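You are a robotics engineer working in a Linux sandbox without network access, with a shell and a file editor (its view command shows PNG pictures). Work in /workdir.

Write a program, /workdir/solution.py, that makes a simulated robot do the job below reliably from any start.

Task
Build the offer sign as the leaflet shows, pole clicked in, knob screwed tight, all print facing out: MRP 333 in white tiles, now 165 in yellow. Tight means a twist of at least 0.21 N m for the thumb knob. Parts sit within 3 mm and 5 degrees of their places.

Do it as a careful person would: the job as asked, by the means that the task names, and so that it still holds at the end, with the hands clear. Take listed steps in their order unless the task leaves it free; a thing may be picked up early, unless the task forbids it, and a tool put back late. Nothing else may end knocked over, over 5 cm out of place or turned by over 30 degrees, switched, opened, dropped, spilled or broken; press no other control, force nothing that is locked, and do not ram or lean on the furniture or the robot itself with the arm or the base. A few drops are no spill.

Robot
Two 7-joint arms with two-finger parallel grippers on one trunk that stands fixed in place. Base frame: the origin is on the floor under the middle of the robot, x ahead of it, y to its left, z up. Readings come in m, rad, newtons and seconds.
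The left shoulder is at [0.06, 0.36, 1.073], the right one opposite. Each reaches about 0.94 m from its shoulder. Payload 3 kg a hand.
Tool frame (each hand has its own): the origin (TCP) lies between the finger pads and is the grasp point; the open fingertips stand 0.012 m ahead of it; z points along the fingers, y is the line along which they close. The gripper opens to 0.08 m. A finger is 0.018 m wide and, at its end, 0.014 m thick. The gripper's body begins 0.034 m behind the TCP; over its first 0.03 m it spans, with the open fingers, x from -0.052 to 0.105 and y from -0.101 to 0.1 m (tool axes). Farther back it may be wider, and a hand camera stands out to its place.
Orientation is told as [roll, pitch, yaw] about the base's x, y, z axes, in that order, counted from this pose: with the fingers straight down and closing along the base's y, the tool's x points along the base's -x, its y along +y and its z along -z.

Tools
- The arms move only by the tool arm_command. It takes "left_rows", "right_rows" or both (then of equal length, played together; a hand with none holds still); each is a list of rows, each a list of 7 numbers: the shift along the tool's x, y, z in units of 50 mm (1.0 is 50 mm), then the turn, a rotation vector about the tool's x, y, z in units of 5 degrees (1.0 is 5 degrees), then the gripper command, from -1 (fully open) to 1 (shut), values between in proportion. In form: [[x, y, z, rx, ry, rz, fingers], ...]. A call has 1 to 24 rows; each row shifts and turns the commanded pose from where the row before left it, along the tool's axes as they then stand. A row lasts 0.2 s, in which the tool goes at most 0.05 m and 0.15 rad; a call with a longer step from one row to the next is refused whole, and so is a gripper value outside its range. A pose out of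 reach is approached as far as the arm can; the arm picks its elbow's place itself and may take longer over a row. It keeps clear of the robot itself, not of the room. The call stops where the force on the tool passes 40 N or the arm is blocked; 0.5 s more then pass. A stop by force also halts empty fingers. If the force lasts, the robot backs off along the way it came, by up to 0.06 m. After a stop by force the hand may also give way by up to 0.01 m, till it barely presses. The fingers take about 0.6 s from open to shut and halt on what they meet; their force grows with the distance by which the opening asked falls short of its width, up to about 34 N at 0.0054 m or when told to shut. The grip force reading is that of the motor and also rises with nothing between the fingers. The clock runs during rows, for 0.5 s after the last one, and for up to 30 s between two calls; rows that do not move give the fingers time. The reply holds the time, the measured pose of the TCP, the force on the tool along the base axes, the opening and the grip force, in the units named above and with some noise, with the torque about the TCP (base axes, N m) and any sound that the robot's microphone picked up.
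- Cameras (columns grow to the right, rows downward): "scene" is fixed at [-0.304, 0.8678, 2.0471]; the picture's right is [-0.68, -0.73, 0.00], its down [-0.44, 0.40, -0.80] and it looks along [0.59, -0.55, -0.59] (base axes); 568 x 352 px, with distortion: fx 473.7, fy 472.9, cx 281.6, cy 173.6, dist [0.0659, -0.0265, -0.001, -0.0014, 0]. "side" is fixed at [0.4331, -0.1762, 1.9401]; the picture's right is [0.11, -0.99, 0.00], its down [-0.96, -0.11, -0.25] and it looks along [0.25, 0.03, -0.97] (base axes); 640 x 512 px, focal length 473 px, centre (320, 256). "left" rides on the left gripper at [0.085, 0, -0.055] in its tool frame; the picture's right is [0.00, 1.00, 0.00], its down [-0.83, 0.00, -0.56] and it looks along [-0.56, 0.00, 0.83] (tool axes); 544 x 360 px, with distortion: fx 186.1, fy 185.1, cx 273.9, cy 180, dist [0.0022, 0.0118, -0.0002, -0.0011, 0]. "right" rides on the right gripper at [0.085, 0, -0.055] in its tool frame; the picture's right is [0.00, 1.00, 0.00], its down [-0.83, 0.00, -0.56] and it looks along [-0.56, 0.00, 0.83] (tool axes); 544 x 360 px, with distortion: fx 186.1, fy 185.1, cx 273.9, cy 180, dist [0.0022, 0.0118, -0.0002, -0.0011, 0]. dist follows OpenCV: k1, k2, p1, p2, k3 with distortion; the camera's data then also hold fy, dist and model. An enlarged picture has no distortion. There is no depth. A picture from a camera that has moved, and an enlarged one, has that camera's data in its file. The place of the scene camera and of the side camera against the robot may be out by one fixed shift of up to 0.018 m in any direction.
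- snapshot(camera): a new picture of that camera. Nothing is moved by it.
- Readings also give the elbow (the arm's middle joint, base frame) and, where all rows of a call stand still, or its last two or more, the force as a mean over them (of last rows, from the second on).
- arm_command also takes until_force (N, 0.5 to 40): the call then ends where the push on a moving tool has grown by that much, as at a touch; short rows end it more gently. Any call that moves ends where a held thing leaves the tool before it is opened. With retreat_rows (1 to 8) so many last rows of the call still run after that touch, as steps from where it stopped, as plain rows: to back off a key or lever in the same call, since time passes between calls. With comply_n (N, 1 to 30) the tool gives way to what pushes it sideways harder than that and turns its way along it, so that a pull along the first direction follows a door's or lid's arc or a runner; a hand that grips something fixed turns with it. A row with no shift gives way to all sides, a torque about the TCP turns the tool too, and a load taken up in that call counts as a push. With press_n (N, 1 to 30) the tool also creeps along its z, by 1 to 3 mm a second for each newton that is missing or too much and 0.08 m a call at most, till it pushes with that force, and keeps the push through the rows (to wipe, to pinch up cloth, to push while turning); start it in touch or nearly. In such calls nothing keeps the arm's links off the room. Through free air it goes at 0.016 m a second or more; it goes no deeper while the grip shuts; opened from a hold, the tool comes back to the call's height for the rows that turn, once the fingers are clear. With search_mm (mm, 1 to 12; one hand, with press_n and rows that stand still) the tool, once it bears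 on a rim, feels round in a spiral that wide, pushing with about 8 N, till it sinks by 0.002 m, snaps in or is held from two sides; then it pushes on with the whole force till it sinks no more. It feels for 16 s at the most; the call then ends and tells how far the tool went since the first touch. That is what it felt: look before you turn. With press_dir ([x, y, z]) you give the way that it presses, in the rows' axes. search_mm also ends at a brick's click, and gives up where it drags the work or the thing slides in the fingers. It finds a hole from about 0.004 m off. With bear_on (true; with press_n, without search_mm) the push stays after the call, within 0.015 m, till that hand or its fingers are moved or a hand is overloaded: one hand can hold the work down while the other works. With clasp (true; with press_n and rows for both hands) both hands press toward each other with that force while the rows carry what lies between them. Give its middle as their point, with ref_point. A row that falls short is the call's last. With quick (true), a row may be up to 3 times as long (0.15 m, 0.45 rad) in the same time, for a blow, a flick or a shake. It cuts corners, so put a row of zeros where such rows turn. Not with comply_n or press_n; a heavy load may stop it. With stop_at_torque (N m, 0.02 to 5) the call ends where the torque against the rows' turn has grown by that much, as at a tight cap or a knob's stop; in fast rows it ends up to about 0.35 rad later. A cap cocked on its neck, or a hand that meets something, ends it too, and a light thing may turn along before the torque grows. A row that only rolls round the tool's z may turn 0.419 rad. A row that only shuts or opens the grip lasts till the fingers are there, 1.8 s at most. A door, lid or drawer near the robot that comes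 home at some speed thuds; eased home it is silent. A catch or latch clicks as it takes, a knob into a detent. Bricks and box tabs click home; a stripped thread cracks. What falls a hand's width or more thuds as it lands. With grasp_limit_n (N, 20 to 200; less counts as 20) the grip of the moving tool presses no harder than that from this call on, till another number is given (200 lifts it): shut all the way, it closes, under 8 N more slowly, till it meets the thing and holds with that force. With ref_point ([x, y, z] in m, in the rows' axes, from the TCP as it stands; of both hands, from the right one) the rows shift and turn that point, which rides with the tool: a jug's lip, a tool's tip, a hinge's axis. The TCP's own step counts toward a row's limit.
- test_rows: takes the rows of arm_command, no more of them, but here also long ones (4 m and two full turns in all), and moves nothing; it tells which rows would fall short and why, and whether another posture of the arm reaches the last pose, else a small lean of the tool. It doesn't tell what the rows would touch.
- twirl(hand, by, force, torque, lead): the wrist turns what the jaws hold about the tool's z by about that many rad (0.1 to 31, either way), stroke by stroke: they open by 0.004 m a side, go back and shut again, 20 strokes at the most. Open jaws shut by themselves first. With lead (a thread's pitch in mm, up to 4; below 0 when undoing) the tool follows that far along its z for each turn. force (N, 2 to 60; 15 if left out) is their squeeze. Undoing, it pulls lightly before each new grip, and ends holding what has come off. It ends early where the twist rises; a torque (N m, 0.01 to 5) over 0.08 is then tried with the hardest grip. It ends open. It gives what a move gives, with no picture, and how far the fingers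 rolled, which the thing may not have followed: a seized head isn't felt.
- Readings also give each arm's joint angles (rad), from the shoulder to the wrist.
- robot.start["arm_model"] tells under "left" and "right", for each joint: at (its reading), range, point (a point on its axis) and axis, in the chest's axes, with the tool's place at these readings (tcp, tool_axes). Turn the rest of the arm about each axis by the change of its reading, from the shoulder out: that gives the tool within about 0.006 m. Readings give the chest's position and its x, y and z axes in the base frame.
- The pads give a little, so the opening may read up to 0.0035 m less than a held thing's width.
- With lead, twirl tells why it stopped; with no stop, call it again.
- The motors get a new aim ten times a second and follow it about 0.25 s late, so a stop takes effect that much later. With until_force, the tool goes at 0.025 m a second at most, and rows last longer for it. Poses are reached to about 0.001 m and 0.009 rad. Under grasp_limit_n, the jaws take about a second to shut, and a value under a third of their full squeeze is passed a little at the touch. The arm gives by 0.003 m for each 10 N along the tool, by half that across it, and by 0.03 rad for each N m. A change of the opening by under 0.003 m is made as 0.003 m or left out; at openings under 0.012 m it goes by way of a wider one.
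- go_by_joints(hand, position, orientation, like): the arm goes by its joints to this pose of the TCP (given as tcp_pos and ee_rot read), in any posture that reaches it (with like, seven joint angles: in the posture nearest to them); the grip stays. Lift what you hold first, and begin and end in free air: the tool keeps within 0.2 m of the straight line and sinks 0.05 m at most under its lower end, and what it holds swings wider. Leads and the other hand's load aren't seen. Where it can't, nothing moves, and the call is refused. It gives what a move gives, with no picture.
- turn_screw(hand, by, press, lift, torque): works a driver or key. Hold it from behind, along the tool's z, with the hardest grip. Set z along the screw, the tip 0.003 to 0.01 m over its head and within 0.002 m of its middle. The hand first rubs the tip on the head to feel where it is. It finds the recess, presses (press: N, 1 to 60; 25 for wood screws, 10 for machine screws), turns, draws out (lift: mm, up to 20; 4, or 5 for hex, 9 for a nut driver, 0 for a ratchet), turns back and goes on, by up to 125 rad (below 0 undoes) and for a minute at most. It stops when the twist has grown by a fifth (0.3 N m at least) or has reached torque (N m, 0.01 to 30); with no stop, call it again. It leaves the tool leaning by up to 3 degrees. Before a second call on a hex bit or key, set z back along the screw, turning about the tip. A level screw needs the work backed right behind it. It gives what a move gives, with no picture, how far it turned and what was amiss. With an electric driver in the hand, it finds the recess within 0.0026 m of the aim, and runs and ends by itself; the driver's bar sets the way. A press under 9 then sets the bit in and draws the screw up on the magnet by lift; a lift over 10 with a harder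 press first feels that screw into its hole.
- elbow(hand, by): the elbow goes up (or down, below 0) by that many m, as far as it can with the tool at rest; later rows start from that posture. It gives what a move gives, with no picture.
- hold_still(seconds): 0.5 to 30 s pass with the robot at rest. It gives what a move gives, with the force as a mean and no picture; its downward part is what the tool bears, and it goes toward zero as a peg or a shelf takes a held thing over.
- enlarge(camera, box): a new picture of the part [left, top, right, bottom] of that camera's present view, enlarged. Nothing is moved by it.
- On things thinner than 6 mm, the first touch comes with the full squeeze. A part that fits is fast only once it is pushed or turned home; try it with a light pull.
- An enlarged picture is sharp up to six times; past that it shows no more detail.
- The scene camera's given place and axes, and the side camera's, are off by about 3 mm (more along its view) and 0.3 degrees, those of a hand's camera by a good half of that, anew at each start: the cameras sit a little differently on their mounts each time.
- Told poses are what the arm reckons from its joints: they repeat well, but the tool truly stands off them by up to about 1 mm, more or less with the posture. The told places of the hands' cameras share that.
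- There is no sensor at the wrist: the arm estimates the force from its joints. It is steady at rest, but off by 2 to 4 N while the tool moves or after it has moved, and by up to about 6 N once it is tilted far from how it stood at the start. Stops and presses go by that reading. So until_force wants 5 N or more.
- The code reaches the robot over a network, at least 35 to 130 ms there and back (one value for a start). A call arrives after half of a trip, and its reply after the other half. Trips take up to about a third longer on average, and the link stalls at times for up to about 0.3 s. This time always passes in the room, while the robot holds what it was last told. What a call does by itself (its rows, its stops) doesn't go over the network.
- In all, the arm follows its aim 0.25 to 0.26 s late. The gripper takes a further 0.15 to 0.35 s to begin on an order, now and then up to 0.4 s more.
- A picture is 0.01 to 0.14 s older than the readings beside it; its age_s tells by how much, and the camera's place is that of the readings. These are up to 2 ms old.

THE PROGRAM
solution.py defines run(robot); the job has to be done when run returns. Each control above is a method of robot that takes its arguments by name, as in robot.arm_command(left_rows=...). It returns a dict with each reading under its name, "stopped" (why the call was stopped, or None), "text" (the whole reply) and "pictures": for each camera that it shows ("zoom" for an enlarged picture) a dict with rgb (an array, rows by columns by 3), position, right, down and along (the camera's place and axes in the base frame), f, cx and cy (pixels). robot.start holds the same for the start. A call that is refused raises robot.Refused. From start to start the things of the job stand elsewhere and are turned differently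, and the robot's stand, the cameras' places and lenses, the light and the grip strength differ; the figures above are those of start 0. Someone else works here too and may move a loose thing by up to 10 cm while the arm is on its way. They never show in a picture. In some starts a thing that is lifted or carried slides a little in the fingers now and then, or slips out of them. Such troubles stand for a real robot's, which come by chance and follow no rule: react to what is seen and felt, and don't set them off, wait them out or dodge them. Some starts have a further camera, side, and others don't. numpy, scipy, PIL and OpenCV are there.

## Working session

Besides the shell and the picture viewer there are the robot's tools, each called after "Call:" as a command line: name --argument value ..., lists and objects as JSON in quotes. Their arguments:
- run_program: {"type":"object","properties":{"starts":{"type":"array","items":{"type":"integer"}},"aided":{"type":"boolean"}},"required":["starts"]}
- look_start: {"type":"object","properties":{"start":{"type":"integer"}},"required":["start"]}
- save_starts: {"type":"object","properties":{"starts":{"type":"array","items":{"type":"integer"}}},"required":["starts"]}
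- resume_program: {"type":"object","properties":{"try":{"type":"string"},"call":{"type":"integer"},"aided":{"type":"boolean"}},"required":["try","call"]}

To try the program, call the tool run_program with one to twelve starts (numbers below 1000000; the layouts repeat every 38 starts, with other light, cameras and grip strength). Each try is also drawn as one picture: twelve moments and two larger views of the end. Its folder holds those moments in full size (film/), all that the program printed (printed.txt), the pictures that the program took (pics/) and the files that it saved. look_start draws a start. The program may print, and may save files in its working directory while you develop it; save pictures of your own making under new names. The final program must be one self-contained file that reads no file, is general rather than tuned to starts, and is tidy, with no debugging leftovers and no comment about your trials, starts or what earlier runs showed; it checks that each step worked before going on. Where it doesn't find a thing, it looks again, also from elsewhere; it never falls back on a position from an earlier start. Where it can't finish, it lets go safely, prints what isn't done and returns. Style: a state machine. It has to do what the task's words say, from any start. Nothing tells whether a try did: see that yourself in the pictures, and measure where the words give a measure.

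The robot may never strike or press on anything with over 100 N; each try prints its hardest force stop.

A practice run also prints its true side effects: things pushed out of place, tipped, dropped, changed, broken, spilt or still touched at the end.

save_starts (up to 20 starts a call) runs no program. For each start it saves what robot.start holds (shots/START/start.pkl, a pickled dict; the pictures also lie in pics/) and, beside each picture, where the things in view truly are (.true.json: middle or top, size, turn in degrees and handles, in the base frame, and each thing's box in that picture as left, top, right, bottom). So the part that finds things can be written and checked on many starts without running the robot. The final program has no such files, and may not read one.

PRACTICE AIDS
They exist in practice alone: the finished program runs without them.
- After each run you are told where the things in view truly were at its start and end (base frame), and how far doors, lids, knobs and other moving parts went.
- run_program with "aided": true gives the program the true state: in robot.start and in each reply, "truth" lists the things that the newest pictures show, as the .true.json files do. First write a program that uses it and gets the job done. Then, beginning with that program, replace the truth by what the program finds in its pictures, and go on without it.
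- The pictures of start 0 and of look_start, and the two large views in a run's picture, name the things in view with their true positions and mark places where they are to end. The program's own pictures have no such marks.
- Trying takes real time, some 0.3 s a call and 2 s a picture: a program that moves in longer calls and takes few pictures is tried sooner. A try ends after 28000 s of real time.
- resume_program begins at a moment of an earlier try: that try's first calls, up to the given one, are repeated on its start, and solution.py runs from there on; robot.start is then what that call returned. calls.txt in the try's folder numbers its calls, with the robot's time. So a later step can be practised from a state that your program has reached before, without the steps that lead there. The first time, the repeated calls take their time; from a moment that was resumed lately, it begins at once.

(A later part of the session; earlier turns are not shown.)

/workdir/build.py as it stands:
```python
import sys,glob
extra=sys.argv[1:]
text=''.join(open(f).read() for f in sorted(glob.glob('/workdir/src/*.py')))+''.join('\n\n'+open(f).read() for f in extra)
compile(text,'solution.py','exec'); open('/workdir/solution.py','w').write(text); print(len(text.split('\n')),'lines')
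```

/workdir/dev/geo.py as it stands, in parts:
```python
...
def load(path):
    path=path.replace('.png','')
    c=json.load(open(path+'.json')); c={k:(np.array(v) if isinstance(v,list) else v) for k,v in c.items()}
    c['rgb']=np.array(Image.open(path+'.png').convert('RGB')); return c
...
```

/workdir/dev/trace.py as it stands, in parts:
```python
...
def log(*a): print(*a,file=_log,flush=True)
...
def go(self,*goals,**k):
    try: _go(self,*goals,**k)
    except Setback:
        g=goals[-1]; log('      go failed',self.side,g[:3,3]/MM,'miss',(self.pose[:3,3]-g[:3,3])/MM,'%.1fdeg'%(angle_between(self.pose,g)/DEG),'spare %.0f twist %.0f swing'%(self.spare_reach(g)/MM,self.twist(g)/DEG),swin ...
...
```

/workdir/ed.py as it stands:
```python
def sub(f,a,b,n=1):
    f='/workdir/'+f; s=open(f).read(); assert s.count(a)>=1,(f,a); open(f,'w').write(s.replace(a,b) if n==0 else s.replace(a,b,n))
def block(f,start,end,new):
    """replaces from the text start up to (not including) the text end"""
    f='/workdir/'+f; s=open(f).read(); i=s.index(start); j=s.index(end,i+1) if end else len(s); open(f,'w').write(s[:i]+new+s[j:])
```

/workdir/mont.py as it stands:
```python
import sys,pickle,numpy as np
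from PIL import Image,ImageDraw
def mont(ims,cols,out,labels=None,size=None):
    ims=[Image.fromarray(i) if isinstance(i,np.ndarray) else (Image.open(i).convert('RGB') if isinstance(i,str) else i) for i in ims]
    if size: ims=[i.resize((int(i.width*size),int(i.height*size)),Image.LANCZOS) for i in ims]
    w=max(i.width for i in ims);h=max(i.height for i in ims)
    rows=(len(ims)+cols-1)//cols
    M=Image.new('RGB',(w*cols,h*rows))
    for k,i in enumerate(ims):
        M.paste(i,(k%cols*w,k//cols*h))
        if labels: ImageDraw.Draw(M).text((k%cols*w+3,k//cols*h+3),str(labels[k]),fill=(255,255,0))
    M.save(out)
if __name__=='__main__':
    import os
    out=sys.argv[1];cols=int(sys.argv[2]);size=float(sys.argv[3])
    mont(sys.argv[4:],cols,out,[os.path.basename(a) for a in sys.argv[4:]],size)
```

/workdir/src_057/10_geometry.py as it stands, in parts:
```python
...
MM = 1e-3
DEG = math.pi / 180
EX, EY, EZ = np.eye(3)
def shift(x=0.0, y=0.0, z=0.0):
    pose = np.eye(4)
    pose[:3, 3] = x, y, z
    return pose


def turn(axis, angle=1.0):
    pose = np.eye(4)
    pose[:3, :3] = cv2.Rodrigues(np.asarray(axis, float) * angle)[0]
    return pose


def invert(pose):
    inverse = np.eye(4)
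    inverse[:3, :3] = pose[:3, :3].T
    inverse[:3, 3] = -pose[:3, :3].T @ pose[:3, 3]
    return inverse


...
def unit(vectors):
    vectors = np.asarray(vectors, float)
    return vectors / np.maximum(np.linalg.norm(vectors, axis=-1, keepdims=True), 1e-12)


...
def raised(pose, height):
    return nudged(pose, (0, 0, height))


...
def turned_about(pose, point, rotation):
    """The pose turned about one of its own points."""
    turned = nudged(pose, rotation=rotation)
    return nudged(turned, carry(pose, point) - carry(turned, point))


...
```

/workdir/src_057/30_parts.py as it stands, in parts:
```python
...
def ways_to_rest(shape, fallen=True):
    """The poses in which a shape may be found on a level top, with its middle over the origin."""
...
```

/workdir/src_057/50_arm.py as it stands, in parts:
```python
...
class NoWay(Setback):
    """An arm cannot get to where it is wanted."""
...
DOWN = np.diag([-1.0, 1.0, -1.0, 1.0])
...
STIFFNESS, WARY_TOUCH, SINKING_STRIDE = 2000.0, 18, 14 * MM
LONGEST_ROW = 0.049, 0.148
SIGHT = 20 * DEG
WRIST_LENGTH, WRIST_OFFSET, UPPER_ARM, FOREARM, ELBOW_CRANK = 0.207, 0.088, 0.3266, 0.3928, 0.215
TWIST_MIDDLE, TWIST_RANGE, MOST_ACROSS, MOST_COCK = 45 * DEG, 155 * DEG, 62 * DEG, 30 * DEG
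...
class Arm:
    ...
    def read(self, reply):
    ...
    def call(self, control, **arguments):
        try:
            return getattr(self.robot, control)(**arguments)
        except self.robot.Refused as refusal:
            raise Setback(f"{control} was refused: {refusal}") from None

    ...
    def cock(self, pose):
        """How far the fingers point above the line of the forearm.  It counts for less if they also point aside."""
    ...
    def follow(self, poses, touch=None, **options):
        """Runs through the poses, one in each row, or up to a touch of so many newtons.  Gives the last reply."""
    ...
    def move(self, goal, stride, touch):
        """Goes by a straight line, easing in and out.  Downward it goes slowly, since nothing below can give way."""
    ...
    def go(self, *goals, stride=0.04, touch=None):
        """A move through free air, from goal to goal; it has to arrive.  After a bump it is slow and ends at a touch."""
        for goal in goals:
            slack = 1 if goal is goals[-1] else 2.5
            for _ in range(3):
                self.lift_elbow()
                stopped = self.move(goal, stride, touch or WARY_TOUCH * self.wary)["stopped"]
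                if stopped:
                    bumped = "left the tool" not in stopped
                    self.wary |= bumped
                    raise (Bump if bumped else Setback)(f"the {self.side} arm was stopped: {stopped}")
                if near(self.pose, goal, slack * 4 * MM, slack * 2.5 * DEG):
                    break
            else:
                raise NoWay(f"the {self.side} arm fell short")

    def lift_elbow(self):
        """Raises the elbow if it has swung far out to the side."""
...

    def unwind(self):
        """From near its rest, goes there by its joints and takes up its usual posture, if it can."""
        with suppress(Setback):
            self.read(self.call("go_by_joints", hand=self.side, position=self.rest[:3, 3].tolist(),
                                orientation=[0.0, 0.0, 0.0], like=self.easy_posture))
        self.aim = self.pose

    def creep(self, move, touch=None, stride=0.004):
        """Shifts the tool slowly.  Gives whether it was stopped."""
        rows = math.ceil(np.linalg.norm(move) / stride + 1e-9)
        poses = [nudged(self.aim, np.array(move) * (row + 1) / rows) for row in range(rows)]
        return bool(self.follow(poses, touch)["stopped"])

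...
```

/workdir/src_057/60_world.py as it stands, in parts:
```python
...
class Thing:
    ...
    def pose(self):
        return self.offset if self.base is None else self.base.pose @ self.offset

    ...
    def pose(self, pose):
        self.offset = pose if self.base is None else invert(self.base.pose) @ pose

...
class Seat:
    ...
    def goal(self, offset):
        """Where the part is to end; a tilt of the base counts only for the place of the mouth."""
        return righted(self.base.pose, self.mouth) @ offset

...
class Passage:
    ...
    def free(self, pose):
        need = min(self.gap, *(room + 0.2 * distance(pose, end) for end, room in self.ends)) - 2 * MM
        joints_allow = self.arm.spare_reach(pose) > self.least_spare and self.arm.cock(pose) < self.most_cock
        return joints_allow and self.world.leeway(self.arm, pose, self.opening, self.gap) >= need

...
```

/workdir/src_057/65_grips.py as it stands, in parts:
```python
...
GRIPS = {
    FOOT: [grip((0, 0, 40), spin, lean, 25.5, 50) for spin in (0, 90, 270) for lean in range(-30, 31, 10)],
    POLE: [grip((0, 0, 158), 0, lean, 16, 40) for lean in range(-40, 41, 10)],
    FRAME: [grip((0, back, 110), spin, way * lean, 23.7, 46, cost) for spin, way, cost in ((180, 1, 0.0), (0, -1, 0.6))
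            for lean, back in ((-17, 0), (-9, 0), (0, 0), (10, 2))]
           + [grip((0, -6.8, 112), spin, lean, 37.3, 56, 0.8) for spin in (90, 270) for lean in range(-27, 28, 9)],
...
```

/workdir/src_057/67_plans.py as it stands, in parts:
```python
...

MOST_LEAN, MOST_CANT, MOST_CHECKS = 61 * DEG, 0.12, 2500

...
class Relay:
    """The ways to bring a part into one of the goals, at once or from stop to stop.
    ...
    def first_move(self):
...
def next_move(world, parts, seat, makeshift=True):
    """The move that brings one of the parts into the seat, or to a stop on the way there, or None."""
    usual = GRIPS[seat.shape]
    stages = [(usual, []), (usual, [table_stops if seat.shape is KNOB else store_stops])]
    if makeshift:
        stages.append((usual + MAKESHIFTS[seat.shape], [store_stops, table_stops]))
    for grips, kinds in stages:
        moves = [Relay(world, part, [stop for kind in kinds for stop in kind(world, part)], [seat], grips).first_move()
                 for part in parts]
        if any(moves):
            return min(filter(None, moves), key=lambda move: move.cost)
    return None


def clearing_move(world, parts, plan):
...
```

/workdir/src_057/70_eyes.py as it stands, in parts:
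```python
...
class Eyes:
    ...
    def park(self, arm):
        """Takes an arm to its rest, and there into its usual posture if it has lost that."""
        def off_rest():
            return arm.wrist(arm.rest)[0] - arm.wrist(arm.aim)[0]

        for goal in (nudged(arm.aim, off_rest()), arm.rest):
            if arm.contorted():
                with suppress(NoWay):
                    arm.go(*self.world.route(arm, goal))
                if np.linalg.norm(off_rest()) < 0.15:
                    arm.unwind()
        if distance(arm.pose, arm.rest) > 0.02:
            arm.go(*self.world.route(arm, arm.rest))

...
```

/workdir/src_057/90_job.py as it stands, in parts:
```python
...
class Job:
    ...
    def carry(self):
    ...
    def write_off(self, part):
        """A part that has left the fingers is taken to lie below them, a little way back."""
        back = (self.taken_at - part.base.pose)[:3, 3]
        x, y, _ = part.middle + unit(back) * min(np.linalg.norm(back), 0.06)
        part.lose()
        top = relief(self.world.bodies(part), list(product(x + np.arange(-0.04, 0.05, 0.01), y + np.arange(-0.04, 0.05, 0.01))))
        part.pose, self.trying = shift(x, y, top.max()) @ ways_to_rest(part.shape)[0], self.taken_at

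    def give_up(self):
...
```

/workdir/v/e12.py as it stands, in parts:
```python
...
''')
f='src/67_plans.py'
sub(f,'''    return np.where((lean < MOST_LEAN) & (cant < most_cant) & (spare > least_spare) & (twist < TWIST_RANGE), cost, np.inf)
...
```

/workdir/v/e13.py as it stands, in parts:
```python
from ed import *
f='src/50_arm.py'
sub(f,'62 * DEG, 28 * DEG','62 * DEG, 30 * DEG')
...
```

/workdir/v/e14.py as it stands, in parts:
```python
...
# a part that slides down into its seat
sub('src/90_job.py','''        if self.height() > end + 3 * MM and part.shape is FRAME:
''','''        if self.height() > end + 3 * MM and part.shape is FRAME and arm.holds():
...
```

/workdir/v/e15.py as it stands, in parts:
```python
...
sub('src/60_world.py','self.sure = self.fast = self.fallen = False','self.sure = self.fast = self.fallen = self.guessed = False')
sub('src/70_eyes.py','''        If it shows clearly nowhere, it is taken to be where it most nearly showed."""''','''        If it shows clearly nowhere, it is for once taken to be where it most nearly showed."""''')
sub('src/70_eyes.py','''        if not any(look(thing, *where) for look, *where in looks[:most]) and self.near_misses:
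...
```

```bash
cd /workdir && grep -h -c "" /dev/null; for r in 032_start57 033_start11 033_start7 036_start139 039_start167 043_start196 047_start248 051_start268 052_start268 053_start268 054_start288; do echo "== $r"; grep "go failed" runs/$r/log.txt 2>/dev/null | head -3 | cut -c1-230; grep -c "fell short" runs/$r/printed.txt; done; cat runs/054_start288/printed.txt; cat dev/replay.py
```

```text
0
== 032_start57
      go failed right [ 959.2 -360.4  914.9] miss [ 0.6 -3.3  4.3] 0.5deg spare 18 twist 124 swing [ -6.3 -39.5   0. ] q [-0.11, 1.17, 0.2, 0.87, -0.55, 0.45, -2.66]
      go failed right [ 959.4 -360.3  914.8] miss [ 2.2 -2.7  9. ] 1.0deg spare 17 twist 124 swing [ -6.3 -39.5   0. ] q [-0.11, 1.16, 0.2, 0.88, -0.55, 0.44, -2.66]
      go failed right [ 959.3 -360.2  915.2] miss [ 1.4 -0.8  7.3] 0.5deg spare 17 twist 124 swing [ -6.3 -39.5   0. ] q [-0.11, 1.16, 0.21, 0.88, -0.55, 0.45, -2.66]
5
== 033_start11
      go failed right [ 738.1 -112.5 1127.8] miss [  25.5 -153.7   40.5] 51.5deg spare 19 twist 18 swing [-9.   0.7  0. ] q [0.11, 0.51, 0.07, 1.11, -0.12, 1.48, -2.21]
      go failed right [685.6 113.9 947. ] miss [ 5.2 -0.3 11.4] 1.8deg spare 3 twist -162 swing [-8.8 -1.8  0. ] q [0.67, 1.1, 0.01, 0.63, -0.14, 1.46, 2.08]
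      go failed right [685.6 113.9 947. ] miss [ 3.5  1.  11. ] 1.4deg spare 3 twist -162 swing [-8.8 -1.8  0. ] q [0.74, 1.09, -0.16, 0.65, 0.0, 1.45, 2.03]
4
== 033_start7
      go failed right [ 725.3   36.5 1096.6] miss [  19.7 -324.6   80.3] 5.5deg spare 31 twist -70 swing [ 1.2 -9.9  0. ] q [0.16, 0.3, -0.06, 1.45, 0.0, 1.21, 0.08]
      go failed left [ 651.2   46.3 1042.6] miss [  4.1 289.1  72.1] 6.6deg spare 195 twist 85 swing [  3.4 -27.8   0. ] q [-0.0, -0.09, 0.04, 2.23, -0.04, 0.52, 0.08]
      go failed left [555.8 601.6 902. ] miss [ 0.2  0.6 48.6] 0.3deg spare 255 twist 4 swing [-0.  0.  0.] q [-0.1, 0.18, -0.36, 2.19, 0.09, 0.79, -0.78]
7
== 036_start139
      go failed right [ 722.7    5.3 1097.8] miss [  -1.2 -383.8   40.1] 84.1deg spare 46 twist -73 swing [  0.4 -10.    0. ] q [0.0, 0.33, -0.1, 1.46, 0.21, 1.36, -1.64]
      go failed left [ 650.8   19.5 1042.8] miss [ -8.6 126.3  22.2] 0.4deg spare 185 twist 82 swing [  1.1 -28.    0. ] q [0.4, 0.05, -0.04, 2.17, -0.39, 0.49, 0.7]
      go failed left [695.7 285.8 974.2] miss [-46.5  22.2  32.2] 12.9deg spare 286 twist -126 swing [  0.3 -44.    0. ] q [2.87, -0.15, -2.6, 2.41, 0.88, -0.27, -3.65]
1
== 039_start167
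      go failed left [ 644.7    4.2 1042.5] miss [-74.2  -4.6   0.4] 0.6deg spare 167 twist 98 swing [  7.2 -27.    0. ] q [0.13, 0.17, 0.58, 2.04, -0.71, 0.79, 1.41]
      go failed right [ 576.7 -483.1  906.2] miss [  4.7 113.1  33.3] 30.4deg spare 343 twist 8 swing [ 15.5 -26.8   0. ] q [-2.85, -0.3, 2.48, 2.31, -1.65, -0.57, 0.51]
      go failed right [ 576.2 -482.5  906.2] miss [ 11.2 105.4  31.9] 19.6deg spare 323 twist 24 swing [ 21.9 -21.9   0. ] q [-2.83, -0.34, 2.46, 2.26, -1.72, -0.58, 0.62]
3
== 043_start196
      go failed left [ 665.6  113.9 1043.4] miss [ -8.6 155.8  -2.3] 6.9deg spare 226 twist 57 swing [ -5.6 -27.4   0. ] q [0.11, 0.04, 0.04, 2.29, -0.12, 0.33, 0.17]
      go failed left [621.6 646.9 905.1] miss [15.2  4.7 16.5] 21.0deg spare 73 twist -2 swing [23.  39.8 -0. ] q [0.43, 0.92, -1.0, 1.59, 0.22, 1.2, -0.86]
      go failed left [ 654.1   71.5 1042.8] miss [-68.4  43.2 -10.7] 1.0deg spare 268 twist 64 swing [ -9.4 -48.1   0. ] q [-0.3, 0.02, 0.64, 2.3, -1.77, 0.13, 1.87]
8
== 047_start248
      go failed right [ 702.  -384.7  958.1] miss [ 2.8  0.6 31.2] 1.5deg spare 291 twist -46 swing [ -3.1 -59.1   0. ] q [0.08, 0.36, -0.13, 2.35, -0.02, -0.58, 0.06]
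1
== 051_start268
12
== 052_start268
      go failed left [701.9 447.9 957.3] miss [22.6 -0.7 26.2] 0.2deg spare 152 twist -53 swing [ 0. -0.  0.] q [-0.02, 0.45, -0.12, 1.67, 0.06, 1.02, -1.73]
0
== 053_start268
0
== 054_start288
1
Setback: the right arm was stopped: stopped in row 4 (right hand): the held thing left the tool; the commanded pose is now the measured one.
Setback: the left arm was stopped: stopped in row 11 (left hand): the held thing left the tool; the commanded pose is now the measured one.
Setback: the left arm was stopped: stopped in row 5 (left hand): the held thing left the tool; the commanded pose is now the measured one.
Setback: the left arm has no free way.
Setback: the right arm fell short.
The sign is built.
# views of a clean run, with the hands' cameras calibrated from its own pictures
import sys,time; sys.path.insert(0,'/workdir')
exec(open('/workdir/dev/core.py').read())
from mont import mont
def pic(run,n):
    p=f'/workdir/runs/{run}/pics/{n:03d}_zoom'; c=json.load(open(p+'.json')); c['rgb']=np.array(Image.open(p+'.png').convert('RGB')); return c
def job_for(run):
    class FR:
        Refused=Exception
        start=pickle.load(open('/workdir/shots/%s/start.pkl'%run.split('start')[1],'rb'))
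    job=Job(FR()); n=iter((1,2,3,4))
    for arm in job.arms:
        arm.call=lambda *a,**k:{'pictures':{'zoom':pic(run,next(n))}}
        assert arm.calibrate()
    return job
def view(run,n,arm,gap=0.08):
    arm.call=lambda *a,**k:{'pictures':{'zoom':pic(run,n)}}; arm.gap=gap
    return arm.picture(0,0,1,1)
```

```bash
cd /workdir; grep -n -i "refus\|go_by" runs/05[23]_start268/log.txt runs/04*/log.txt | head -20 | cut -c1-300; grep -c go_by_joints runs/*/calls.txt | grep -v ":0"; cat src/10_geometry.py | sed -n 1,99p
```

```text
runs/047_start249/log.txt:364:   SETBACK arm_command was refused: row 2 steps farther than a row can; nothing moved 
runs/034_start87/calls.txt:11
runs/034_start88/calls.txt:2
runs/034_start90/calls.txt:2
runs/034_start95/calls.txt:1
runs/034_start99/calls.txt:2
runs/036_start114/calls.txt:7
runs/036_start117/calls.txt:2
runs/036_start118/calls.txt:1
runs/036_start121/calls.txt:3
runs/036_start123/calls.txt:2
runs/036_start129/calls.txt:10
runs/036_start130/calls.txt:9
runs/036_start132/calls.txt:35
runs/036_start136/calls.txt:12
runs/036_start139/calls.txt:1
runs/037_start121/calls.txt:1
runs/038_start160/calls.txt:1
runs/038_start163/calls.txt:1
runs/038_start165/calls.txt:2
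runs/038_start167/calls.txt:1
runs/038_start169/calls.txt:1
runs/038_start170/calls.txt:1
runs/038_start173/calls.txt:1
runs/038_start177/calls.txt:1
runs/039_start161/calls.txt:16
runs/039_start167/calls.txt:1
runs/039_start179/calls.txt:2
runs/039_start181/calls.txt:2
runs/039_start182/calls.txt:1
runs/039_start184/calls.txt:1
runs/039_start186/calls.txt:4
runs/039_start187/calls.txt:1
runs/039_start189/calls.txt:10
runs/040_start189/calls.txt:1
runs/042_start174/calls.txt:1
runs/043_start190/calls.txt:7
runs/043_start191/calls.txt:31
runs/043_start192/calls.txt:4
runs/043_start193/calls.txt:4
runs/043_start194/calls.txt:4
runs/043_start195/calls.txt:3
runs/043_start196/calls.txt:5
runs/043_start197/calls.txt:14
runs/043_start198/calls.txt:2
runs/043_start200/calls.txt:10
runs/044_start228/calls.txt:1
runs/044_start229/calls.txt:1
runs/044_start230/calls.txt:1
runs/044_start233/calls.txt:2
runs/044_start234/calls.txt:1
runs/044_start237/calls.txt:4
runs/044_start239/calls.txt:1
runs/045_start233/calls.txt:2
runs/046_start233/calls.txt:1
runs/047_start240/calls.txt:1
runs/047_start241/calls.txt:2
runs/047_start242/calls.txt:2
runs/047_start249/calls.txt:8
runs/047_start250/calls.txt:1
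runs/047_start251/calls.txt:1
runs/049_start255/calls.txt:3
runs/049_start257/calls.txt:3
runs/049_start258/calls.txt:1
runs/049_start259/calls.txt:1
runs/049_start262/calls.txt:1
runs/049_start263/calls.txt:1
runs/051_start266/calls.txt:2
runs/051_start267/calls.txt:1
runs/051_start268/calls.txt:2
runs/051_start269/calls.txt:1
runs/051_start275/calls.txt:2
runs/051_start277/calls.txt:1
runs/052_start268/calls.txt:1
runs/053_start268/calls.txt:2
runs/054_start279/calls.txt:2
runs/054_start280/calls.txt:2
runs/054_start282/calls.txt:1
runs/054_start283/calls.txt:1
runs/054_start284/calls.txt:1
runs/054_start287/calls.txt:4
runs/054_start288/calls.txt:4
runs/054_start289/calls.txt:1
runs/057_start278/calls.txt:1
runs/057_start284/calls.txt:5


# ---------------------------------------------------------------------------
# Geometry.  A pose is a 4x4 matrix.  Lengths are in m, but shapes are drawn in mm.
# ---------------------------------------------------------------------------

MM = 1e-3
DEG = math.pi / 180
EX, EY, EZ = np.eye(3)


def shift(x=0.0, y=0.0, z=0.0):
    pose = np.eye(4)
    pose[:3, 3] = x, y, z
    return pose


def turn(axis, angle=1.0):
    pose = np.eye(4)
    pose[:3, :3] = cv2.Rodrigues(np.asarray(axis, float) * angle)[0]
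    return pose


def invert(pose):
    inverse = np.eye(4)
    inverse[:3, :3] = pose[:3, :3].T
    inverse[:3, 3] = -pose[:3, :3].T @ pose[:3, 3]
    return inverse


def carry(pose, points):
    return np.asarray(points, float) @ pose[:3, :3].T + pose[:3, 3]


def unit(vectors):
    vectors = np.asarray(vectors, float)
    return vectors / np.maximum(np.linalg.norm(vectors, axis=-1, keepdims=True), 1e-12)


def rotation_between(start, end):
    """Rotation vector, in base axes, that turns one pose into the other."""
    return Rotation.from_matrix(end[:3, :3] @ start[:3, :3].T).as_rotvec()


def angle_between(start, end):
    return float(np.linalg.norm(rotation_between(start, end)))


def distance(start, end):
    return float(np.linalg.norm(start[:3, 3] - end[:3, 3]))


def near(start, end, length, angle):
    return distance(start, end) < length and angle_between(start, end) < angle


def nudged(pose, move=(0, 0, 0), rotation=(0, 0, 0)):
    """The pose moved along, and turned in place about, the base axes."""
    result = turn(rotation) @ pose
    result[:3, 3] = pose[:3, 3] + move
    return result


def raised(pose, height):
    return nudged(pose, (0, 0, height))


def drawn_back(tool, length):
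    """The tool drawn up as steeply as its open fingers can leave what stands between them."""
    return nudged(tool, length * unit(EZ - tool[:3, 1] * tool[2, 1]))


def turned_about(pose, point, rotation):
    """The pose turned about one of its own points."""
    turned = nudged(pose, rotation=rotation)
    return nudged(turned, carry(pose, point) - carry(turned, point))


def standing(position, heading):
    """Pose of an upright part.  With heading 0 its print faces the robot."""
    return shift(*position) @ turn(EZ, heading - math.pi / 2)


def heading_of(pose):
    return math.atan2(pose[0, 0], -pose[1, 0])


def tilt_of(pose):
    return math.acos(min(1.0, max(-1.0, pose[2, 2])))


def righted(pose, pivot):
    """The pose with its tilt taken out by a turn about the pivot."""
    upright = standing((0, 0, 0), heading_of(pose))
    return nudged(upright, pivot - carry(upright, carry(invert(pose), pivot)))


def wrapped(angle, period=2 * math.pi):
    return (angle + period / 2) % period - period / 2
```

```bash
cd /workdir && cat ed.py && cat > v/e16.py <<'E'
from ed import *
sub('src/50_arm.py','''            else:
                raise NoWay(f"the {self.side} arm fell short")
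''','''            else:
                if self.wrist_flipped():
                    self.swing_up()
                    self.unwind(raised(self.rest, FREE_HEIGHT - self.rest[2, 3]))
                raise NoWay(f"the {self.side} arm fell short")
''')
sub('src/50_arm.py','''    def unwind(self):
        """From near its rest, goes there by its joints and takes up its usual posture, if it can."""
        with suppress(Setback):
            self.read(self.call("go_by_joints", hand=self.side, position=self.rest[:3, 3].tolist(),
                                orientation=[0.0, 0.0, 0.0], like=self.easy_posture))
        self.aim = self.pose
''','''    def wrist_flipped(self):
        """Whether the wrist is rolled over and bent back, so that it cannot point the fingers down."""
        return abs(self.joints[4]) > 1.2 and self.joints[5] < 0

    def swing_up(self):
        """Turns the whole arm up about its shoulder, which it can do in any posture, until the hand is above all things."""
        out, pivot = self.pose[:3, 3] - self.shoulder, carry(invert(self.pose), self.shoulder)
        angle = math.asin(min((FREE_HEIGHT - self.shoulder[2]) / np.linalg.norm(out), 0.8)) - math.asin(unit(out)[2])
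        self.follow([turned_about(self.pose, pivot, unit(np.cross(out, EZ)) * angle * row / 36) for row in range(1, 37)], WARY_TOUCH)
        if self.pose[2, 3] < FREE_HEIGHT - 0.05:
            raise NoWay(f"the {self.side} arm is stuck")

    def unwind(self, goal):
        """Goes by its joints to an upright pose, with wide free room round the way, and takes up its usual posture if it can."""
        with suppress(Setback):
            self.read(self.call("go_by_joints", hand=self.side, position=goal[:3, 3].tolist(),
                                orientation=[0.0, 0.0, 0.0], like=self.easy_posture))
        self.aim = self.pose
''')
sub('src/50_arm.py','SIGHT = 20 * DEG\n','SIGHT, FREE_HEIGHT = 20 * DEG, 1.37\n')
sub('src/70_eyes.py','arm.unwind()','arm.unwind(arm.rest)')
sub('src/67_plans.py','''    for grips, kinds in stages:
        moves = [Relay(world, part, [stop for kind in kinds for stop in kind(world, part)], [seat], grips).first_move()
                 for part in parts]
        if any(moves):
            return min(filter(None, moves), key=lambda move: move.cost)
    return None
''','''    for grips, kinds in stages:
        moves = [Relay(world, part, [stop for kind in kinds for stop in kind(world, part)], [seat], grips).first_move()
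                 for part in parts]
        best = min(filter(None, [best, *moves]), key=lambda move: move.cost, default=None)
        if best and best.cost < FAIR_COST:
            break
    return best
''')
sub('src/67_plans.py','    usual = GRIPS[seat.shape]\n','    usual, best = GRIPS[seat.shape], None\n')
sub('src/67_plans.py','MOST_LEAN, MOST_CANT, MOST_CHECKS = 61 * DEG, 0.12, 2500','MOST_LEAN, MOST_CANT, MOST_CHECKS, FAIR_COST = 61 * DEG, 0.12, 2500, 4.8')
sub('src/90_job.py','''        """A part that has left the fingers is taken to lie below them, a little way back."""
''','''        """A part that has left the fingers is taken to lie below them, a little way back.

        Its grip is blamed only if it has fallen before."""
        self.trying = self.taken_at if part.fallen else None
''')
sub('src/90_job.py','''        part.pose, self.trying = shift(x, y, top.max()) @ ways_to_rest(part.shape)[0], self.taken_at
''','''        part.pose = shift(x, y, top.max()) @ ways_to_rest(part.shape)[0]
''')
E
PYTHONPATH=. python3 v/e16.py && cat >> dev/trace.py <<'E'
_follow0=Arm.follow
def follow0(self,poses,*a,**k):
    r=_follow0(self,poses,*a,**k)
    if abs(self.joints[4])>1.2: log('      WRIST',self.side,'#%d'%_S['calls'],np.round(self.joints,2).tolist(),'at',self.pose[:3,3]/MM,'cock %.0f'%(self.cock(self.pose)/DEG))
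    return r
Arm.follow=follow0
_unwind0=Arm.unwind
def unwind0(self,goal):
    q=np.round(self.joints,2).tolist(); p=self.pose[:3,3]/MM; _unwind0(self,goal); log('      unwind',self.side,q,p,'->',np.round(self.joints,2).tolist(),self.pose[:3,3]/MM)
Arm.unwind=unwind0
_call1=Arm.call
def call1(self,control,**k):
    try: return _call1(self,control,**k)
    except Setback as e: log('      REFUSED',e); raise
Arm.call=call1
E
python3 mkres.py 057_start287:351:7
```

```text
def sub(f,a,b,n=1):
    f='/workdir/'+f; s=open(f).read(); assert s.count(a)>=1,(f,a); open(f,'w').write(s.replace(a,b) if n==0 else s.replace(a,b,n))
def block(f,start,end,new):
    """replaces from the text start up to (not including) the text end"""
    f='/workdir/'+f; s=open(f).read(); i=s.index(start); j=s.index(end,i+1) if end else len(s); open(f,'w').write(s[:i]+new+s[j:])
3134 lines
```

Call:
resume_program --try "057_start287" --call 351 --aided true

```text
start 287: the program ran to its end; ended at 840 s after 89 calls; force stops 0; side effects: none; picture: runs/058_start287/film.png
truly, at the start (base frame, m): sign foot middle [0.67, -0.077, 0.9], turned -89.0 degrees; sign frame middle [0.664, -0.303, 0.944], turned -90.0 degrees; name plate middle [0.545, -0.255, 0.906], turned -90.0 degrees; offer disc middle [0.565, -0.365, 0.929], turned -90.0 degrees; white number three tile middle [0.552, 0.349, 0.905], turned -90.0 degrees; white number three tile middle [0.552, 0.235, 0.905], turned -90.0 degrees; white number three tile middle [0.552, 0.121, 0.905], turned -90.0 degrees; yellow number one tile middle [0.608, 0.235, 0.914], turned -90.0 degrees; yellow number six tile middle [0.608, 0.121, 0.914], turned -90.0 degrees; yellow number five tile middle [0.608, 0.349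, 0.914], turned -90.0 degrees; sign pole middle [0.7, -0.443, 0.974], turned -90.0 degrees; thumb knob middle [0.806, -0.387, 0.888], turned -6.0 degrees; yellow number eight tile middle [0.608, 0.178, 0.914], turned -90.0 degrees; price card middle [0.866, 0.339, 1.214], turned -90.0 degrees; white number two tile middle [0.552, 0.178, 0.905], turned -90.0 degrees; yellow number seven tile middle [0.608, 0.292, 0.914], turned -90.0 degrees
truly, at the end (base frame, m): sign foot middle [0.67, -0.077, 0.9], turned -89.0 degrees; sign frame middle [0.681, -0.077, 1.003], turned -89.0 degrees; name plate middle [0.545, -0.255, 0.906], turned -90.0 degrees; offer disc middle [0.565, -0.365, 0.929], turned -90.0 degrees; white number three tile middle [0.667, -0.082, 1.028], turned -89.0 degrees; white number three tile middle [0.552, 0.235, 0.905], turned -90.0 degrees; white number three tile middle [0.552, 0.121, 0.905], turned -90.0 degrees; yellow number one tile middle [0.643, -0.059, 0.977], turned -89.0 degrees; yellow number six tile middle [0.644, -0.106, 0.977], turned -89.0 degrees; yellow number five tile middle [0.645, -0.155, 0.977], turned -89.0 degrees; sign pole middle [0.712, -0.076, 0.979], turned 1.0 degrees; thumb knob middle [0.712, -0.076, 1.073], turned 2.0 degrees; sponge middle [0.785, -0.26, 0.892]; floor cleaner cap middle [0.947, -0.197, 1.115], turned -98.0 degrees; yellow number eight tile middle [0.608, 0.177, 0.915], turned -90.0 degrees; floor cleaner jug middle [0.946, -0.203, 0.997], turned -98.0 degrees
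truly, parts that move: spray bottle trigger turns from 0 (shut) to 20 (open) degrees: -0 at the start, -0 to -0 on the way, -0 at the end
Setback: the left arm fell short.
Setback: the left arm fell short.
Not done: white 3 in the MRP row; white 3 in the MRP row; name plate in the frame; disc in the frame.
```

```bash
cd /workdir && cat runs/058_start287/log.txt | cut -c1-300
```

```text
#351 0s/569s approach left white tile 3 lean 42 cost 1.21 -> frame
      o001 fit white tile 0.90 moved [-0.9  0.6 -0.3] 0.4deg  err [-0.7 -0.7  1.3] h0 tilt0 
      o002 fit white tile 0.80 moved [0.5 0.1 0. ] 0.2deg  err [-0.2 -0.6  1.3] h0 tilt0 
#357 702s/574s grasp 
      gap 28.6
#365 710s/580s carry 
      way [[-115, -35, 78], [-67, -8, 94], [-5, -5, 136], [294, 59, 215], [318, 83, 209]]
      WRIST left #367 [0.07, 0.07, 0.45, 2.34, 1.78, -0.37, -1.5] at [ 575.8  239.8 1011.2] cock 5
      WRIST left #368 [1.18, 0.48, -0.65, 1.59, 2.86, -0.57, -2.36] at [ 613.5   63.  1056.1] cock -16
      WRIST left #369 [1.19, 0.48, -0.65, 1.58, 2.85, -0.57, -2.35] at [ 615.4   57.2 1057.5] cock -15
      WRIST left #370 [1.18, 0.49, -0.64, 1.57, 2.85, -0.57, -2.34] at [ 616.2   50.8 1058.5] cock -15
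      WRIST left #372 [2.43, 0.31, -1.96, 1.57, 2.84, -0.57, -2.33] at [ 552.    86.9 1370.4] cock -15
      REFUSED go_by_joints was refused: it found no way there; nothing moved
      unwind left [2.43, 0.31, -1.96, 1.57, 2.84, -0.57, -2.33] [ 552.    86.9 1370.4] -> [2.43, 0.31, -1.96, 1.57, 2.84, -0.57, -2.33] [ 552.    86.9 1370.4]
      go failed left [ 664.1  -83.2 1084.7] miss [-112.1  170.1  285.7] 29.5deg spare 138 twist 90 swing [  1. -42.   0.] q [2.43, 0.31, -1.96, 1.57, 2.84, -0.57, -2.33]
   SETBACK the left arm fell short 
#373 733s/606s recover 
      replan False frame cost 2.65
#375 735s/609s carry 
      way [[148, -29, 494], [318, 83, 209]]
      WRIST left #376 [2.36, 0.31, -1.88, 1.57, 2.81, -0.56, -2.31] at [ 556.4   79.2 1355.4] cock -15
      WRIST left #377 [2.12, 0.33, -1.63, 1.56, 2.85, -0.56, -2.3] at [ 570.3   60.3 1318.7] cock -15
      WRIST left #378 [1.97, 0.35, -1.48, 1.53, 2.86, -0.57, -2.3] at [ 578.2   48.1 1296.7] cock -15
      WRIST left #380 [2.35, 0.31, -1.83, 1.54, 2.76, -0.57, -2.22] at [ 551.7   65.4 1369.2] cock -15
      REFUSED go_by_joints was refused: it found no way there; nothing moved
      unwind left [2.35, 0.31, -1.83, 1.54, 2.76, -0.57, -2.22] [ 551.7   65.4 1369.2] -> [2.35, 0.31, -1.83, 1.54, 2.76, -0.57, -2.22] [ 551.7   65.4 1369.2]
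      go failed left [ 664.1  -83.2 1084.7] miss [-112.4  148.6  284.5] 30.5deg spare 138 twist 90 swing [  1. -42.   0.] q [2.35, 0.31, -1.83, 1.54, 2.76, -0.57, -2.22]
   SETBACK the left arm fell short 
#381 748s/623s recover 
      replan True tile rack cost 1.39
#383 750s/626s carry 
      way [[169, -30, 493], [-1, 30, 141], [0, 22, 87]]
      WRIST left #385 [0.98, 0.21, -0.6, 2.04, 2.54, -0.3, -2.19] at [ 611.4  234.6 1017.9] cock 3
      WRIST left #386 [1.2, 0.33, -0.82, 2.13, 2.51, -0.14, -2.05] at [603.8 234.3 963.6] cock 12
#386 760s/637s align 
      o003 fit tile rack 0.76 moved [-0.3 -0.2 -0.4] 0.0deg  err [ 0.1 -0.5  1.4] h0 tilt0 
      WRIST right #389 [1.05, -0.15, -0.35, 2.4, 1.48, 0.3, -1.8] at [ 500.4  -15.5 1071.7] cock -2
      o004 side 0.72 bias [ 2.  -1.5 -1.4] span 393 slant 70 yaw 66
      o005 held white tile 2 0.72/0.72/0.72 moved [ 0.5 -0.  -0.6] 0.3deg  err [-0.5 -0.5  1. ] h-1 tilt0
      WRIST left #391 [1.22, 0.36, -0.84, 2.14, 2.52, -0.11, -2.04] at [603.5 234.  953.1] cock 14
      WRIST left #392 [1.23, 0.36, -0.86, 2.15, 2.52, -0.1, -2.04] at [601.6 235.1 951.5] cock 14
      WRIST left #393 [1.23, 0.36, -0.85, 2.15, 2.52, -0.11, -2.04] at [602.1 234.1 952.7] cock 14
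      WRIST left #394 [1.23, 0.36, -0.85, 2.15, 2.52, -0.11, -2.04] at [602.  234.1 952.6] cock 14
      WRIST left #395 [1.22, 0.36, -0.85, 2.15, 2.52, -0.1, -2.04] at [602.4 235.5 951.5] cock 14
      WRIST left #396 [1.23, 0.36, -0.85, 2.15, 2.52, -0.11, -2.04] at [602.4 234.1 952.6] cock 14
#396 771s/652s insert 
      WRIST left #397 [1.23, 0.39, -0.86, 2.15, 2.53, -0.08, -2.03] at [602.3 234.2 941.5] cock 16
      height 8.8 [1.8 0.2 1.6]
#397 773s/654s release 
      WRIST left #398 [1.23, 0.39, -0.86, 2.15, 2.53, -0.08, -2.03] at [602.3 234.2 941.5] cock 16
      WRIST left #399 [1.21, 0.31, -0.83, 2.14, 2.47, -0.15, -2.02] at [601.9 234.7 969.5] cock 11
#399 776s/656s approach right white tile 3 lean 35 cost 1.15 -> frame
      unwind left [1.95, 0.79, -2.47, 2.46, 1.11, 0.9, -1.06] [ 516.7  500.  1213.2] -> [-0.55, -0.67, 0.11, 2.46, 0.07, 1.35, -0.48] [ 380.5  500.2 1159.9]
      o006 fit white tile 0.86 moved [ 0.  -3.7  0.2] 1.2deg  err [ 0.1 -0.3  1.4] h0 tilt0 
      o007 fit white tile 0.72 moved [ 1.  -0.  -0.1] 0.0deg  err [ 1.2 -0.3  1.3] h0 tilt0 
#408 796s/670s grasp 
      gap 28.6
#415 803s/677s carry 
      way [[4, 25, 78], [4, 25, 108], [-18, 51, 80], [197, 49, 228], [318, 84, 210]]
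#419 812s/689s align 
      o008 fit frame 0.48 moved [-1.3  0.2  0.1] 0.3deg  err [ 0.2 -0.5  0.5] h0 tilt0 
      o009 side 0.46 bias [ 0.2  0.1 -0.7] span 331 slant 69 yaw -67
      o010 held white tile 2 0.86/0.87/0.82 moved [-0.5 -0.1 -0.1] 0.5deg  err [ 0.9 -1.   1. ] h-0 tilt0
#429 823s/703s insert 
      height 9.3 [-0.1  0.7  2.3]
#430 824s/705s release 
#432 827s/707s press_home 
       right arm_command #437 ['stopped in row 7 (right hand): touch; the commanded pose now'] [1.1, 0.6, 1.5] 0.0
#439 840s/716s verify 
      o011 fit frame 0.65 moved [ 0.3 -1.1 -0.1] 0.1deg  err [ 0.4 -1.6  0.2] h0 tilt0 
      o012 fit white tile 0.90 moved [-0.4  1.2  0.3] 0.7deg  err [ 0.8 -0.8  0.5] h0 tilt0 
      misfit 1.2 0.3 0.7
```

```bash
cd /workdir && cat > v/e17.py <<'E'
from ed import *
sub('src/50_arm.py','''                if self.wrist_flipped():
                    self.swing_up()
                    self.unwind(raised(self.rest, FREE_HEIGHT - self.rest[2, 3]))
''','''                self.right_wrist()
''')
block('src/50_arm.py','    def wrist_flipped(self):','    def creep(','''    def go_by_joints(self, goal, posture):
        """Goes to a pose in the posture nearest to the given one, if it can.  The way has to be widely free."""
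        angles = Rotation.from_matrix((goal @ DOWN)[:3, :3]).as_euler("xyz")
        with suppress(Setback):
            self.read(self.call("go_by_joints", hand=self.side, position=goal[:3, 3].tolist(),
                                orientation=angles.tolist(), like=posture))
        self.aim = self.pose

    def right_wrist(self):
        """Rolls the wrist back, if it has rolled over and so cannot point the fingers down.

        First the whole arm swings up about its shoulder, clear of all things; it can do that in any posture."""
        if abs(self.joints[4]) < 1.2 or self.joints[5] > 0:
            return
        out, pivot = self.pose[:3, 3] - self.shoulder, carry(invert(self.pose), self.shoulder)
        angle = math.asin(min((FREE_HEIGHT - self.shoulder[2]) / np.linalg.norm(out), 0.8)) - math.asin(unit(out)[2])
        self.follow([turned_about(self.pose, pivot, unit(np.cross(out, EZ)) * angle * row / 36) for row in range(1, 37)], WARY_TOUCH)
        if self.pose[2, 3] > FREE_HEIGHT - 0.05:
            *upper, roll, bend, spin = self.joints
            half = math.copysign(math.pi, roll)
            self.go_by_joints(raised(self.pose, 2 * WRIST_OFFSET), [*upper, roll - half, -bend, spin + half])

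''')
sub('src/50_arm.py','FREE_HEIGHT = 20 * DEG, 1.37','FREE_HEIGHT = 20 * DEG, 1.3')
sub('src/70_eyes.py','arm.unwind(arm.rest)','arm.go_by_joints(arm.rest, arm.easy_posture)')
sub('dev/trace.py','''_unwind0=Arm.unwind
def unwind0(self,goal):
    q=np.round(self.joints,2).tolist(); p=self.pose[:3,3]/MM; _unwind0(self,goal);''','''_unwind0=Arm.go_by_joints
def unwind0(self,goal,like):
    q=np.round(self.joints,2).tolist(); p=self.pose[:3,3]/MM; _unwind0(self,goal,like);''')
sub('dev/trace.py','Arm.unwind=unwind0','Arm.go_by_joints=unwind0')
E
PYTHONPATH=. python3 v/e17.py && python3 mkres.py 057_start287:351:7
```

```text
3135 lines
```

Call:
resume_program --try "057_start287" --call 351 --aided true

```text
start 287: the program ran to its end; ended at 750 s after 36 calls; force stops 0; side effects: none; picture: runs/059_start287/film.png
truly, at the start (base frame, m): sign foot middle [0.67, -0.077, 0.9], turned -89.0 degrees; sign frame middle [0.664, -0.303, 0.944], turned -90.0 degrees; name plate middle [0.545, -0.255, 0.906], turned -90.0 degrees; offer disc middle [0.565, -0.365, 0.929], turned -90.0 degrees; white number three tile middle [0.552, 0.349, 0.905], turned -90.0 degrees; white number three tile middle [0.552, 0.235, 0.905], turned -90.0 degrees; white number three tile middle [0.552, 0.121, 0.905], turned -90.0 degrees; yellow number one tile middle [0.608, 0.235, 0.914], turned -90.0 degrees; yellow number six tile middle [0.608, 0.121, 0.914], turned -90.0 degrees; yellow number five tile middle [0.608, 0.349, 0.914], turned -90.0 degrees; sign pole middle [0.7, -0.443, 0.974], turned -90.0 degrees; thumb knob middle [0.806, -0.387, 0.888], turned -6.0 degrees; yellow number eight tile middle [0.608, 0.178, 0.914], turned -90.0 degrees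; price card middle [0.866, 0.339, 1.214], turned -90.0 degrees; white number two tile middle [0.552, 0.178, 0.905], turned -90.0 degrees; yellow number seven tile middle [0.608, 0.292, 0.914], turned -90.0 degrees
truly, at the end (base frame, m): sign foot middle [0.67, -0.077, 0.9], turned -89.0 degrees; sign frame middle [0.681, -0.077, 1.003], turned -89.0 degrees; name plate middle [0.545, -0.255, 0.906], turned -90.0 degrees; offer disc middle [0.565, -0.365, 0.929], turned -90.0 degrees; white number three tile middle [0.667, -0.082, 1.028], turned -89.0 degrees; white number three tile middle [0.552, 0.235, 0.905], turned -90.0 degrees; white number three tile middle [0.552, 0.121, 0.905], turned -90.0 degrees; yellow number one tile middle [0.643, -0.058, 0.977], turned -89.0 degrees; yellow number six tile middle [0.644, -0.106, 0.977], turned -89.0 degrees; yellow number five tile middle [0.645, -0.154, 0.977], turned -89.0 degrees; thumb knob middle [0.712, -0.076, 1.073], turned 2.0 degrees; sponge middle [0.785, -0.26, 0.892]; floor cleaner cap middle [0.947, -0.197, 1.115], turned -98.0 degrees; yellow number eight tile middle [0.608, 0.178, 0.914], turned -90.0 degrees; floor cleaner jug middle [0.946, -0.203, 0.997], turned -98.0 degrees; sign parts holder middle [0.62, -0.325, 0.895], turned -90.0 degrees
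Not done: white 3 in the MRP row; white 3 in the MRP row; name plate in the frame; disc in the frame.
```

```bash
cd /workdir && cat runs/059_start287/log.txt | cut -c1-300
```

```text
#351 0s/0s approach left white tile 3 lean 42 cost 1.21 -> frame
      o001 fit white tile 0.88 moved [-0.7  0.6 -0. ] 0.4deg  err [-0.5 -0.7  1.5] h0 tilt0 
      o002 fit white tile 0.84 moved [ 0.   0.1 -0.6] 0.1deg  err [-0.5 -0.6  1. ] h0 tilt0 
#357 702s/4s grasp 
      gap 28.9
#362 708s/8s carry 
      way [[-115, -35, 77], [-112, -47, 108], [294, 59, 214], [318, 83, 208]]
#366 717s/22s align 
      o003 fit frame 0.50 moved [-2.3  0.6 -0.2] 0.5deg  err [-0.8 -0.1  0.1] h0 tilt0 
      o004 held white tile 1 0.83/0.83/0.75 moved [ 0.5 -0.8  0.5] 1.5deg  err [-0.3 -0.1  0.2] h0 tilt2
#374 723s/29s insert 
      height 9.1 [1.7 0.  1.6]
#375 724s/31s release 
#377 727s/35s press_home 
      unwind left [-2.35, 1.05, 2.23, 2.46, -1.04, 0.84, 0.4] [ 517.5  507.  1211.1] -> [-0.56, -0.67, 0.12, 2.46, 0.08, 1.35, -0.48] [ 379.9  499.7 1160. ]
#386 750s/49s verify 
      o005 fit frame 0.59 moved [ 0.7 -0.3 -0.5] 0.3deg  err [-0.6 -0.3 -0.2] h0 tilt0 
      o006 fit white tile 0.93 moved [-0.5  0.1  0.4] 0.1deg  err [-0.3 -0.6  0.2] h0 tilt1 
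      misfit 0.5 0.4 0.1
```

```bash
cd /workdir && cat > dev/_flip.py <<'E'
def run(robot):
    now=robot.start; robot.start=_pickle.load(open('/workdir/shots/21/start.pkl','rb'))
    arm=Arm(robot,'left'); arm.read(now); arm.aim=arm.pose; arm.opening=0.0
    print(np.round(arm.joints,2).tolist(),arm.pose[:3,3]/MM,arm.gap)
    arm.right_wrist()
    print(np.round(arm.joints,2).tolist(),arm.pose[:3,3]/MM,arm.gap)
    goal=shift(.664,-.083,1.125)@turn(EY,-42*DEG)@DOWN
    arm.go(shift(.6,.0,1.3)@turn(EY,-42*DEG)@DOWN,goal)
    print(np.round(arm.joints,2).tolist(),arm.pose[:3,3]/MM,arm.gap)
E
python3 build.py dev/trace.py dev/_flip.py
```

```text
3133 lines
```

Call:
resume_program --try "057_start287" --call 370

```text
start 287: the program crashed; ended at 742 s after 9 calls; force stops 0; side effects: sg white0 is still touched; picture: runs/060_start287/film.png
truly, at the start (base frame, m): sign foot middle [0.67, -0.077, 0.9], turned -89.0 degrees; sign frame middle [0.664, -0.303, 0.944], turned -90.0 degrees; name plate middle [0.545, -0.255, 0.906], turned -90.0 degrees; offer disc middle [0.565, -0.365, 0.929], turned -90.0 degrees; white number three tile middle [0.552, 0.349, 0.905], turned -90.0 degrees; white number three tile middle [0.552, 0.235, 0.905], turned -90.0 degrees; white number three tile middle [0.552, 0.121, 0.905], turned -90.0 degrees; yellow number one tile middle [0.608, 0.235, 0.914], turned -90.0 degrees; yellow number six tile middle [0.608, 0.121, 0.914], turned -90.0 degrees; yellow number five tile middle [0.608, 0.349, 0.914], turned -90.0 degrees; sign pole middle [0.7, -0.443, 0.974], turned -90.0 degrees; thumb knob middle [0.806, -0.387, 0.888], turned -6.0 degrees; yellow number eight tile middle [0.608, 0.178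, 0.914], turned -90.0 degrees; price card middle [0.866, 0.339, 1.214], turned -90.0 degrees; white number two tile middle [0.552, 0.178, 0.905], turned -90.0 degrees; yellow number seven tile middle [0.608, 0.292, 0.914], turned -90.0 degrees
truly, at the end (base frame, m): sign foot middle [0.67, -0.077, 0.9], turned -89.0 degrees; sign frame middle [0.681, -0.077, 1.003], turned -89.0 degrees; name plate middle [0.545, -0.255, 0.906], turned -90.0 degrees; offer disc middle [0.565, -0.365, 0.929], turned -90.0 degrees; white number three tile middle [0.594, 0.071, 1.276], turned -95.0 degrees; white number three tile middle [0.552, 0.235, 0.905], turned -90.0 degrees; white number three tile middle [0.552, 0.121, 0.905], turned -90.0 degrees; yellow number one tile middle [0.643, -0.058, 0.977], turned -89.0 degrees; yellow number six tile middle [0.644, -0.106, 0.977], turned -89.0 degrees; yellow number five tile middle [0.645, -0.154, 0.977], turned -89.0 degrees; thumb knob middle [0.712, -0.076, 1.073], turned 2.0 degrees; yellow number eight tile middle [0.608, 0.178, 0.914], turned -90.0 degrees; price card middle [0.866, 0.339, 1.214], turned -90.0 degrees; sign parts holder middle [0.62, -0.325, 0.895], turned -90.0 degrees; white number two tile middle [0.552, 0.178, 0.905], turned -90.0 degrees; yellow number seven tile middle [0.608, 0.292, 0.914], turned -90.0 degrees
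[1.19, 0.49, -0.65, 1.58, 2.84, -0.58, -2.34] [ 615.    55.7 1058.8] 0.0286
[2.1, 0.26, -1.58, 1.6, 2.74, -0.57, -2.27] [ 578.3   77.4 1297.5] 0.0286
Traceback (most recent call last):
  File "solution.py", line 3131, in run
    arm.go(shift(.6,.0,1.3)@turn(EY,-42*DEG)@DOWN,goal)
    ~~~~~~^^^^^^^^^^^^^^^^^^^^^^^^^^^^^^^^^^^^^^^^^^^^^
  File "solution.py", line 3025, in go
    try: _go(self,*goals,**k)
         ~~~^^^^^^^^^^^^^^^^^
  File "solution.py", line 1251, in go
    raise NoWay(f"the {self.side} arm fell short")
<run_path>.NoWay: the left arm fell short
```

```bash
cd /workdir && cat runs/060_start287/log.txt | cut -c1-300
```

```text
      WRIST left #2 [2.1, 0.26, -1.58, 1.6, 2.74, -0.57, -2.27] at [ 578.3   77.4 1297.5] cock -15
      REFUSED go_by_joints was refused: it found no way there; nothing moved
      unwind left [2.1, 0.26, -1.58, 1.6, 2.74, -0.57, -2.27] [ 578.3   77.4 1297.5] -> [2.1, 0.26, -1.58, 1.6, 2.74, -0.57, -2.27] [ 578.3   77.4 1297.5]
      WRIST left #4 [2.06, 0.29, -1.58, 1.58, 2.84, -0.57, -2.34] at [ 579.    75.6 1297.3] cock -16
      WRIST left #5 [2.05, 0.3, -1.57, 1.58, 2.84, -0.57, -2.34] at [ 579.3   74.3 1295.8] cock -15
      WRIST left #6 [2.03, 0.3, -1.55, 1.57, 2.84, -0.58, -2.35] at [ 579.9   73.4 1295.1] cock -16
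      WRIST left #8 [2.06, 0.29, -1.57, 1.57, 2.83, -0.58, -2.34] at [ 578.4   74.3 1299.9] cock -16
      REFUSED go_by_joints was refused: it found no way there; nothing moved
      unwind left [2.06, 0.29, -1.57, 1.57, 2.83, -0.58, -2.34] [ 578.4   74.3 1299.9] -> [2.06, 0.29, -1.57, 1.57, 2.83, -0.58, -2.34] [ 578.4   74.3 1299.9]
      go failed left [ 664.  -83. 1125.] miss [-85.6 157.3 174.9] 22.1deg spare 130 twist 89 swing [  0. -42.   0.] q [2.06, 0.29, -1.57, 1.57, 2.83, -0.58, -2.34]
```

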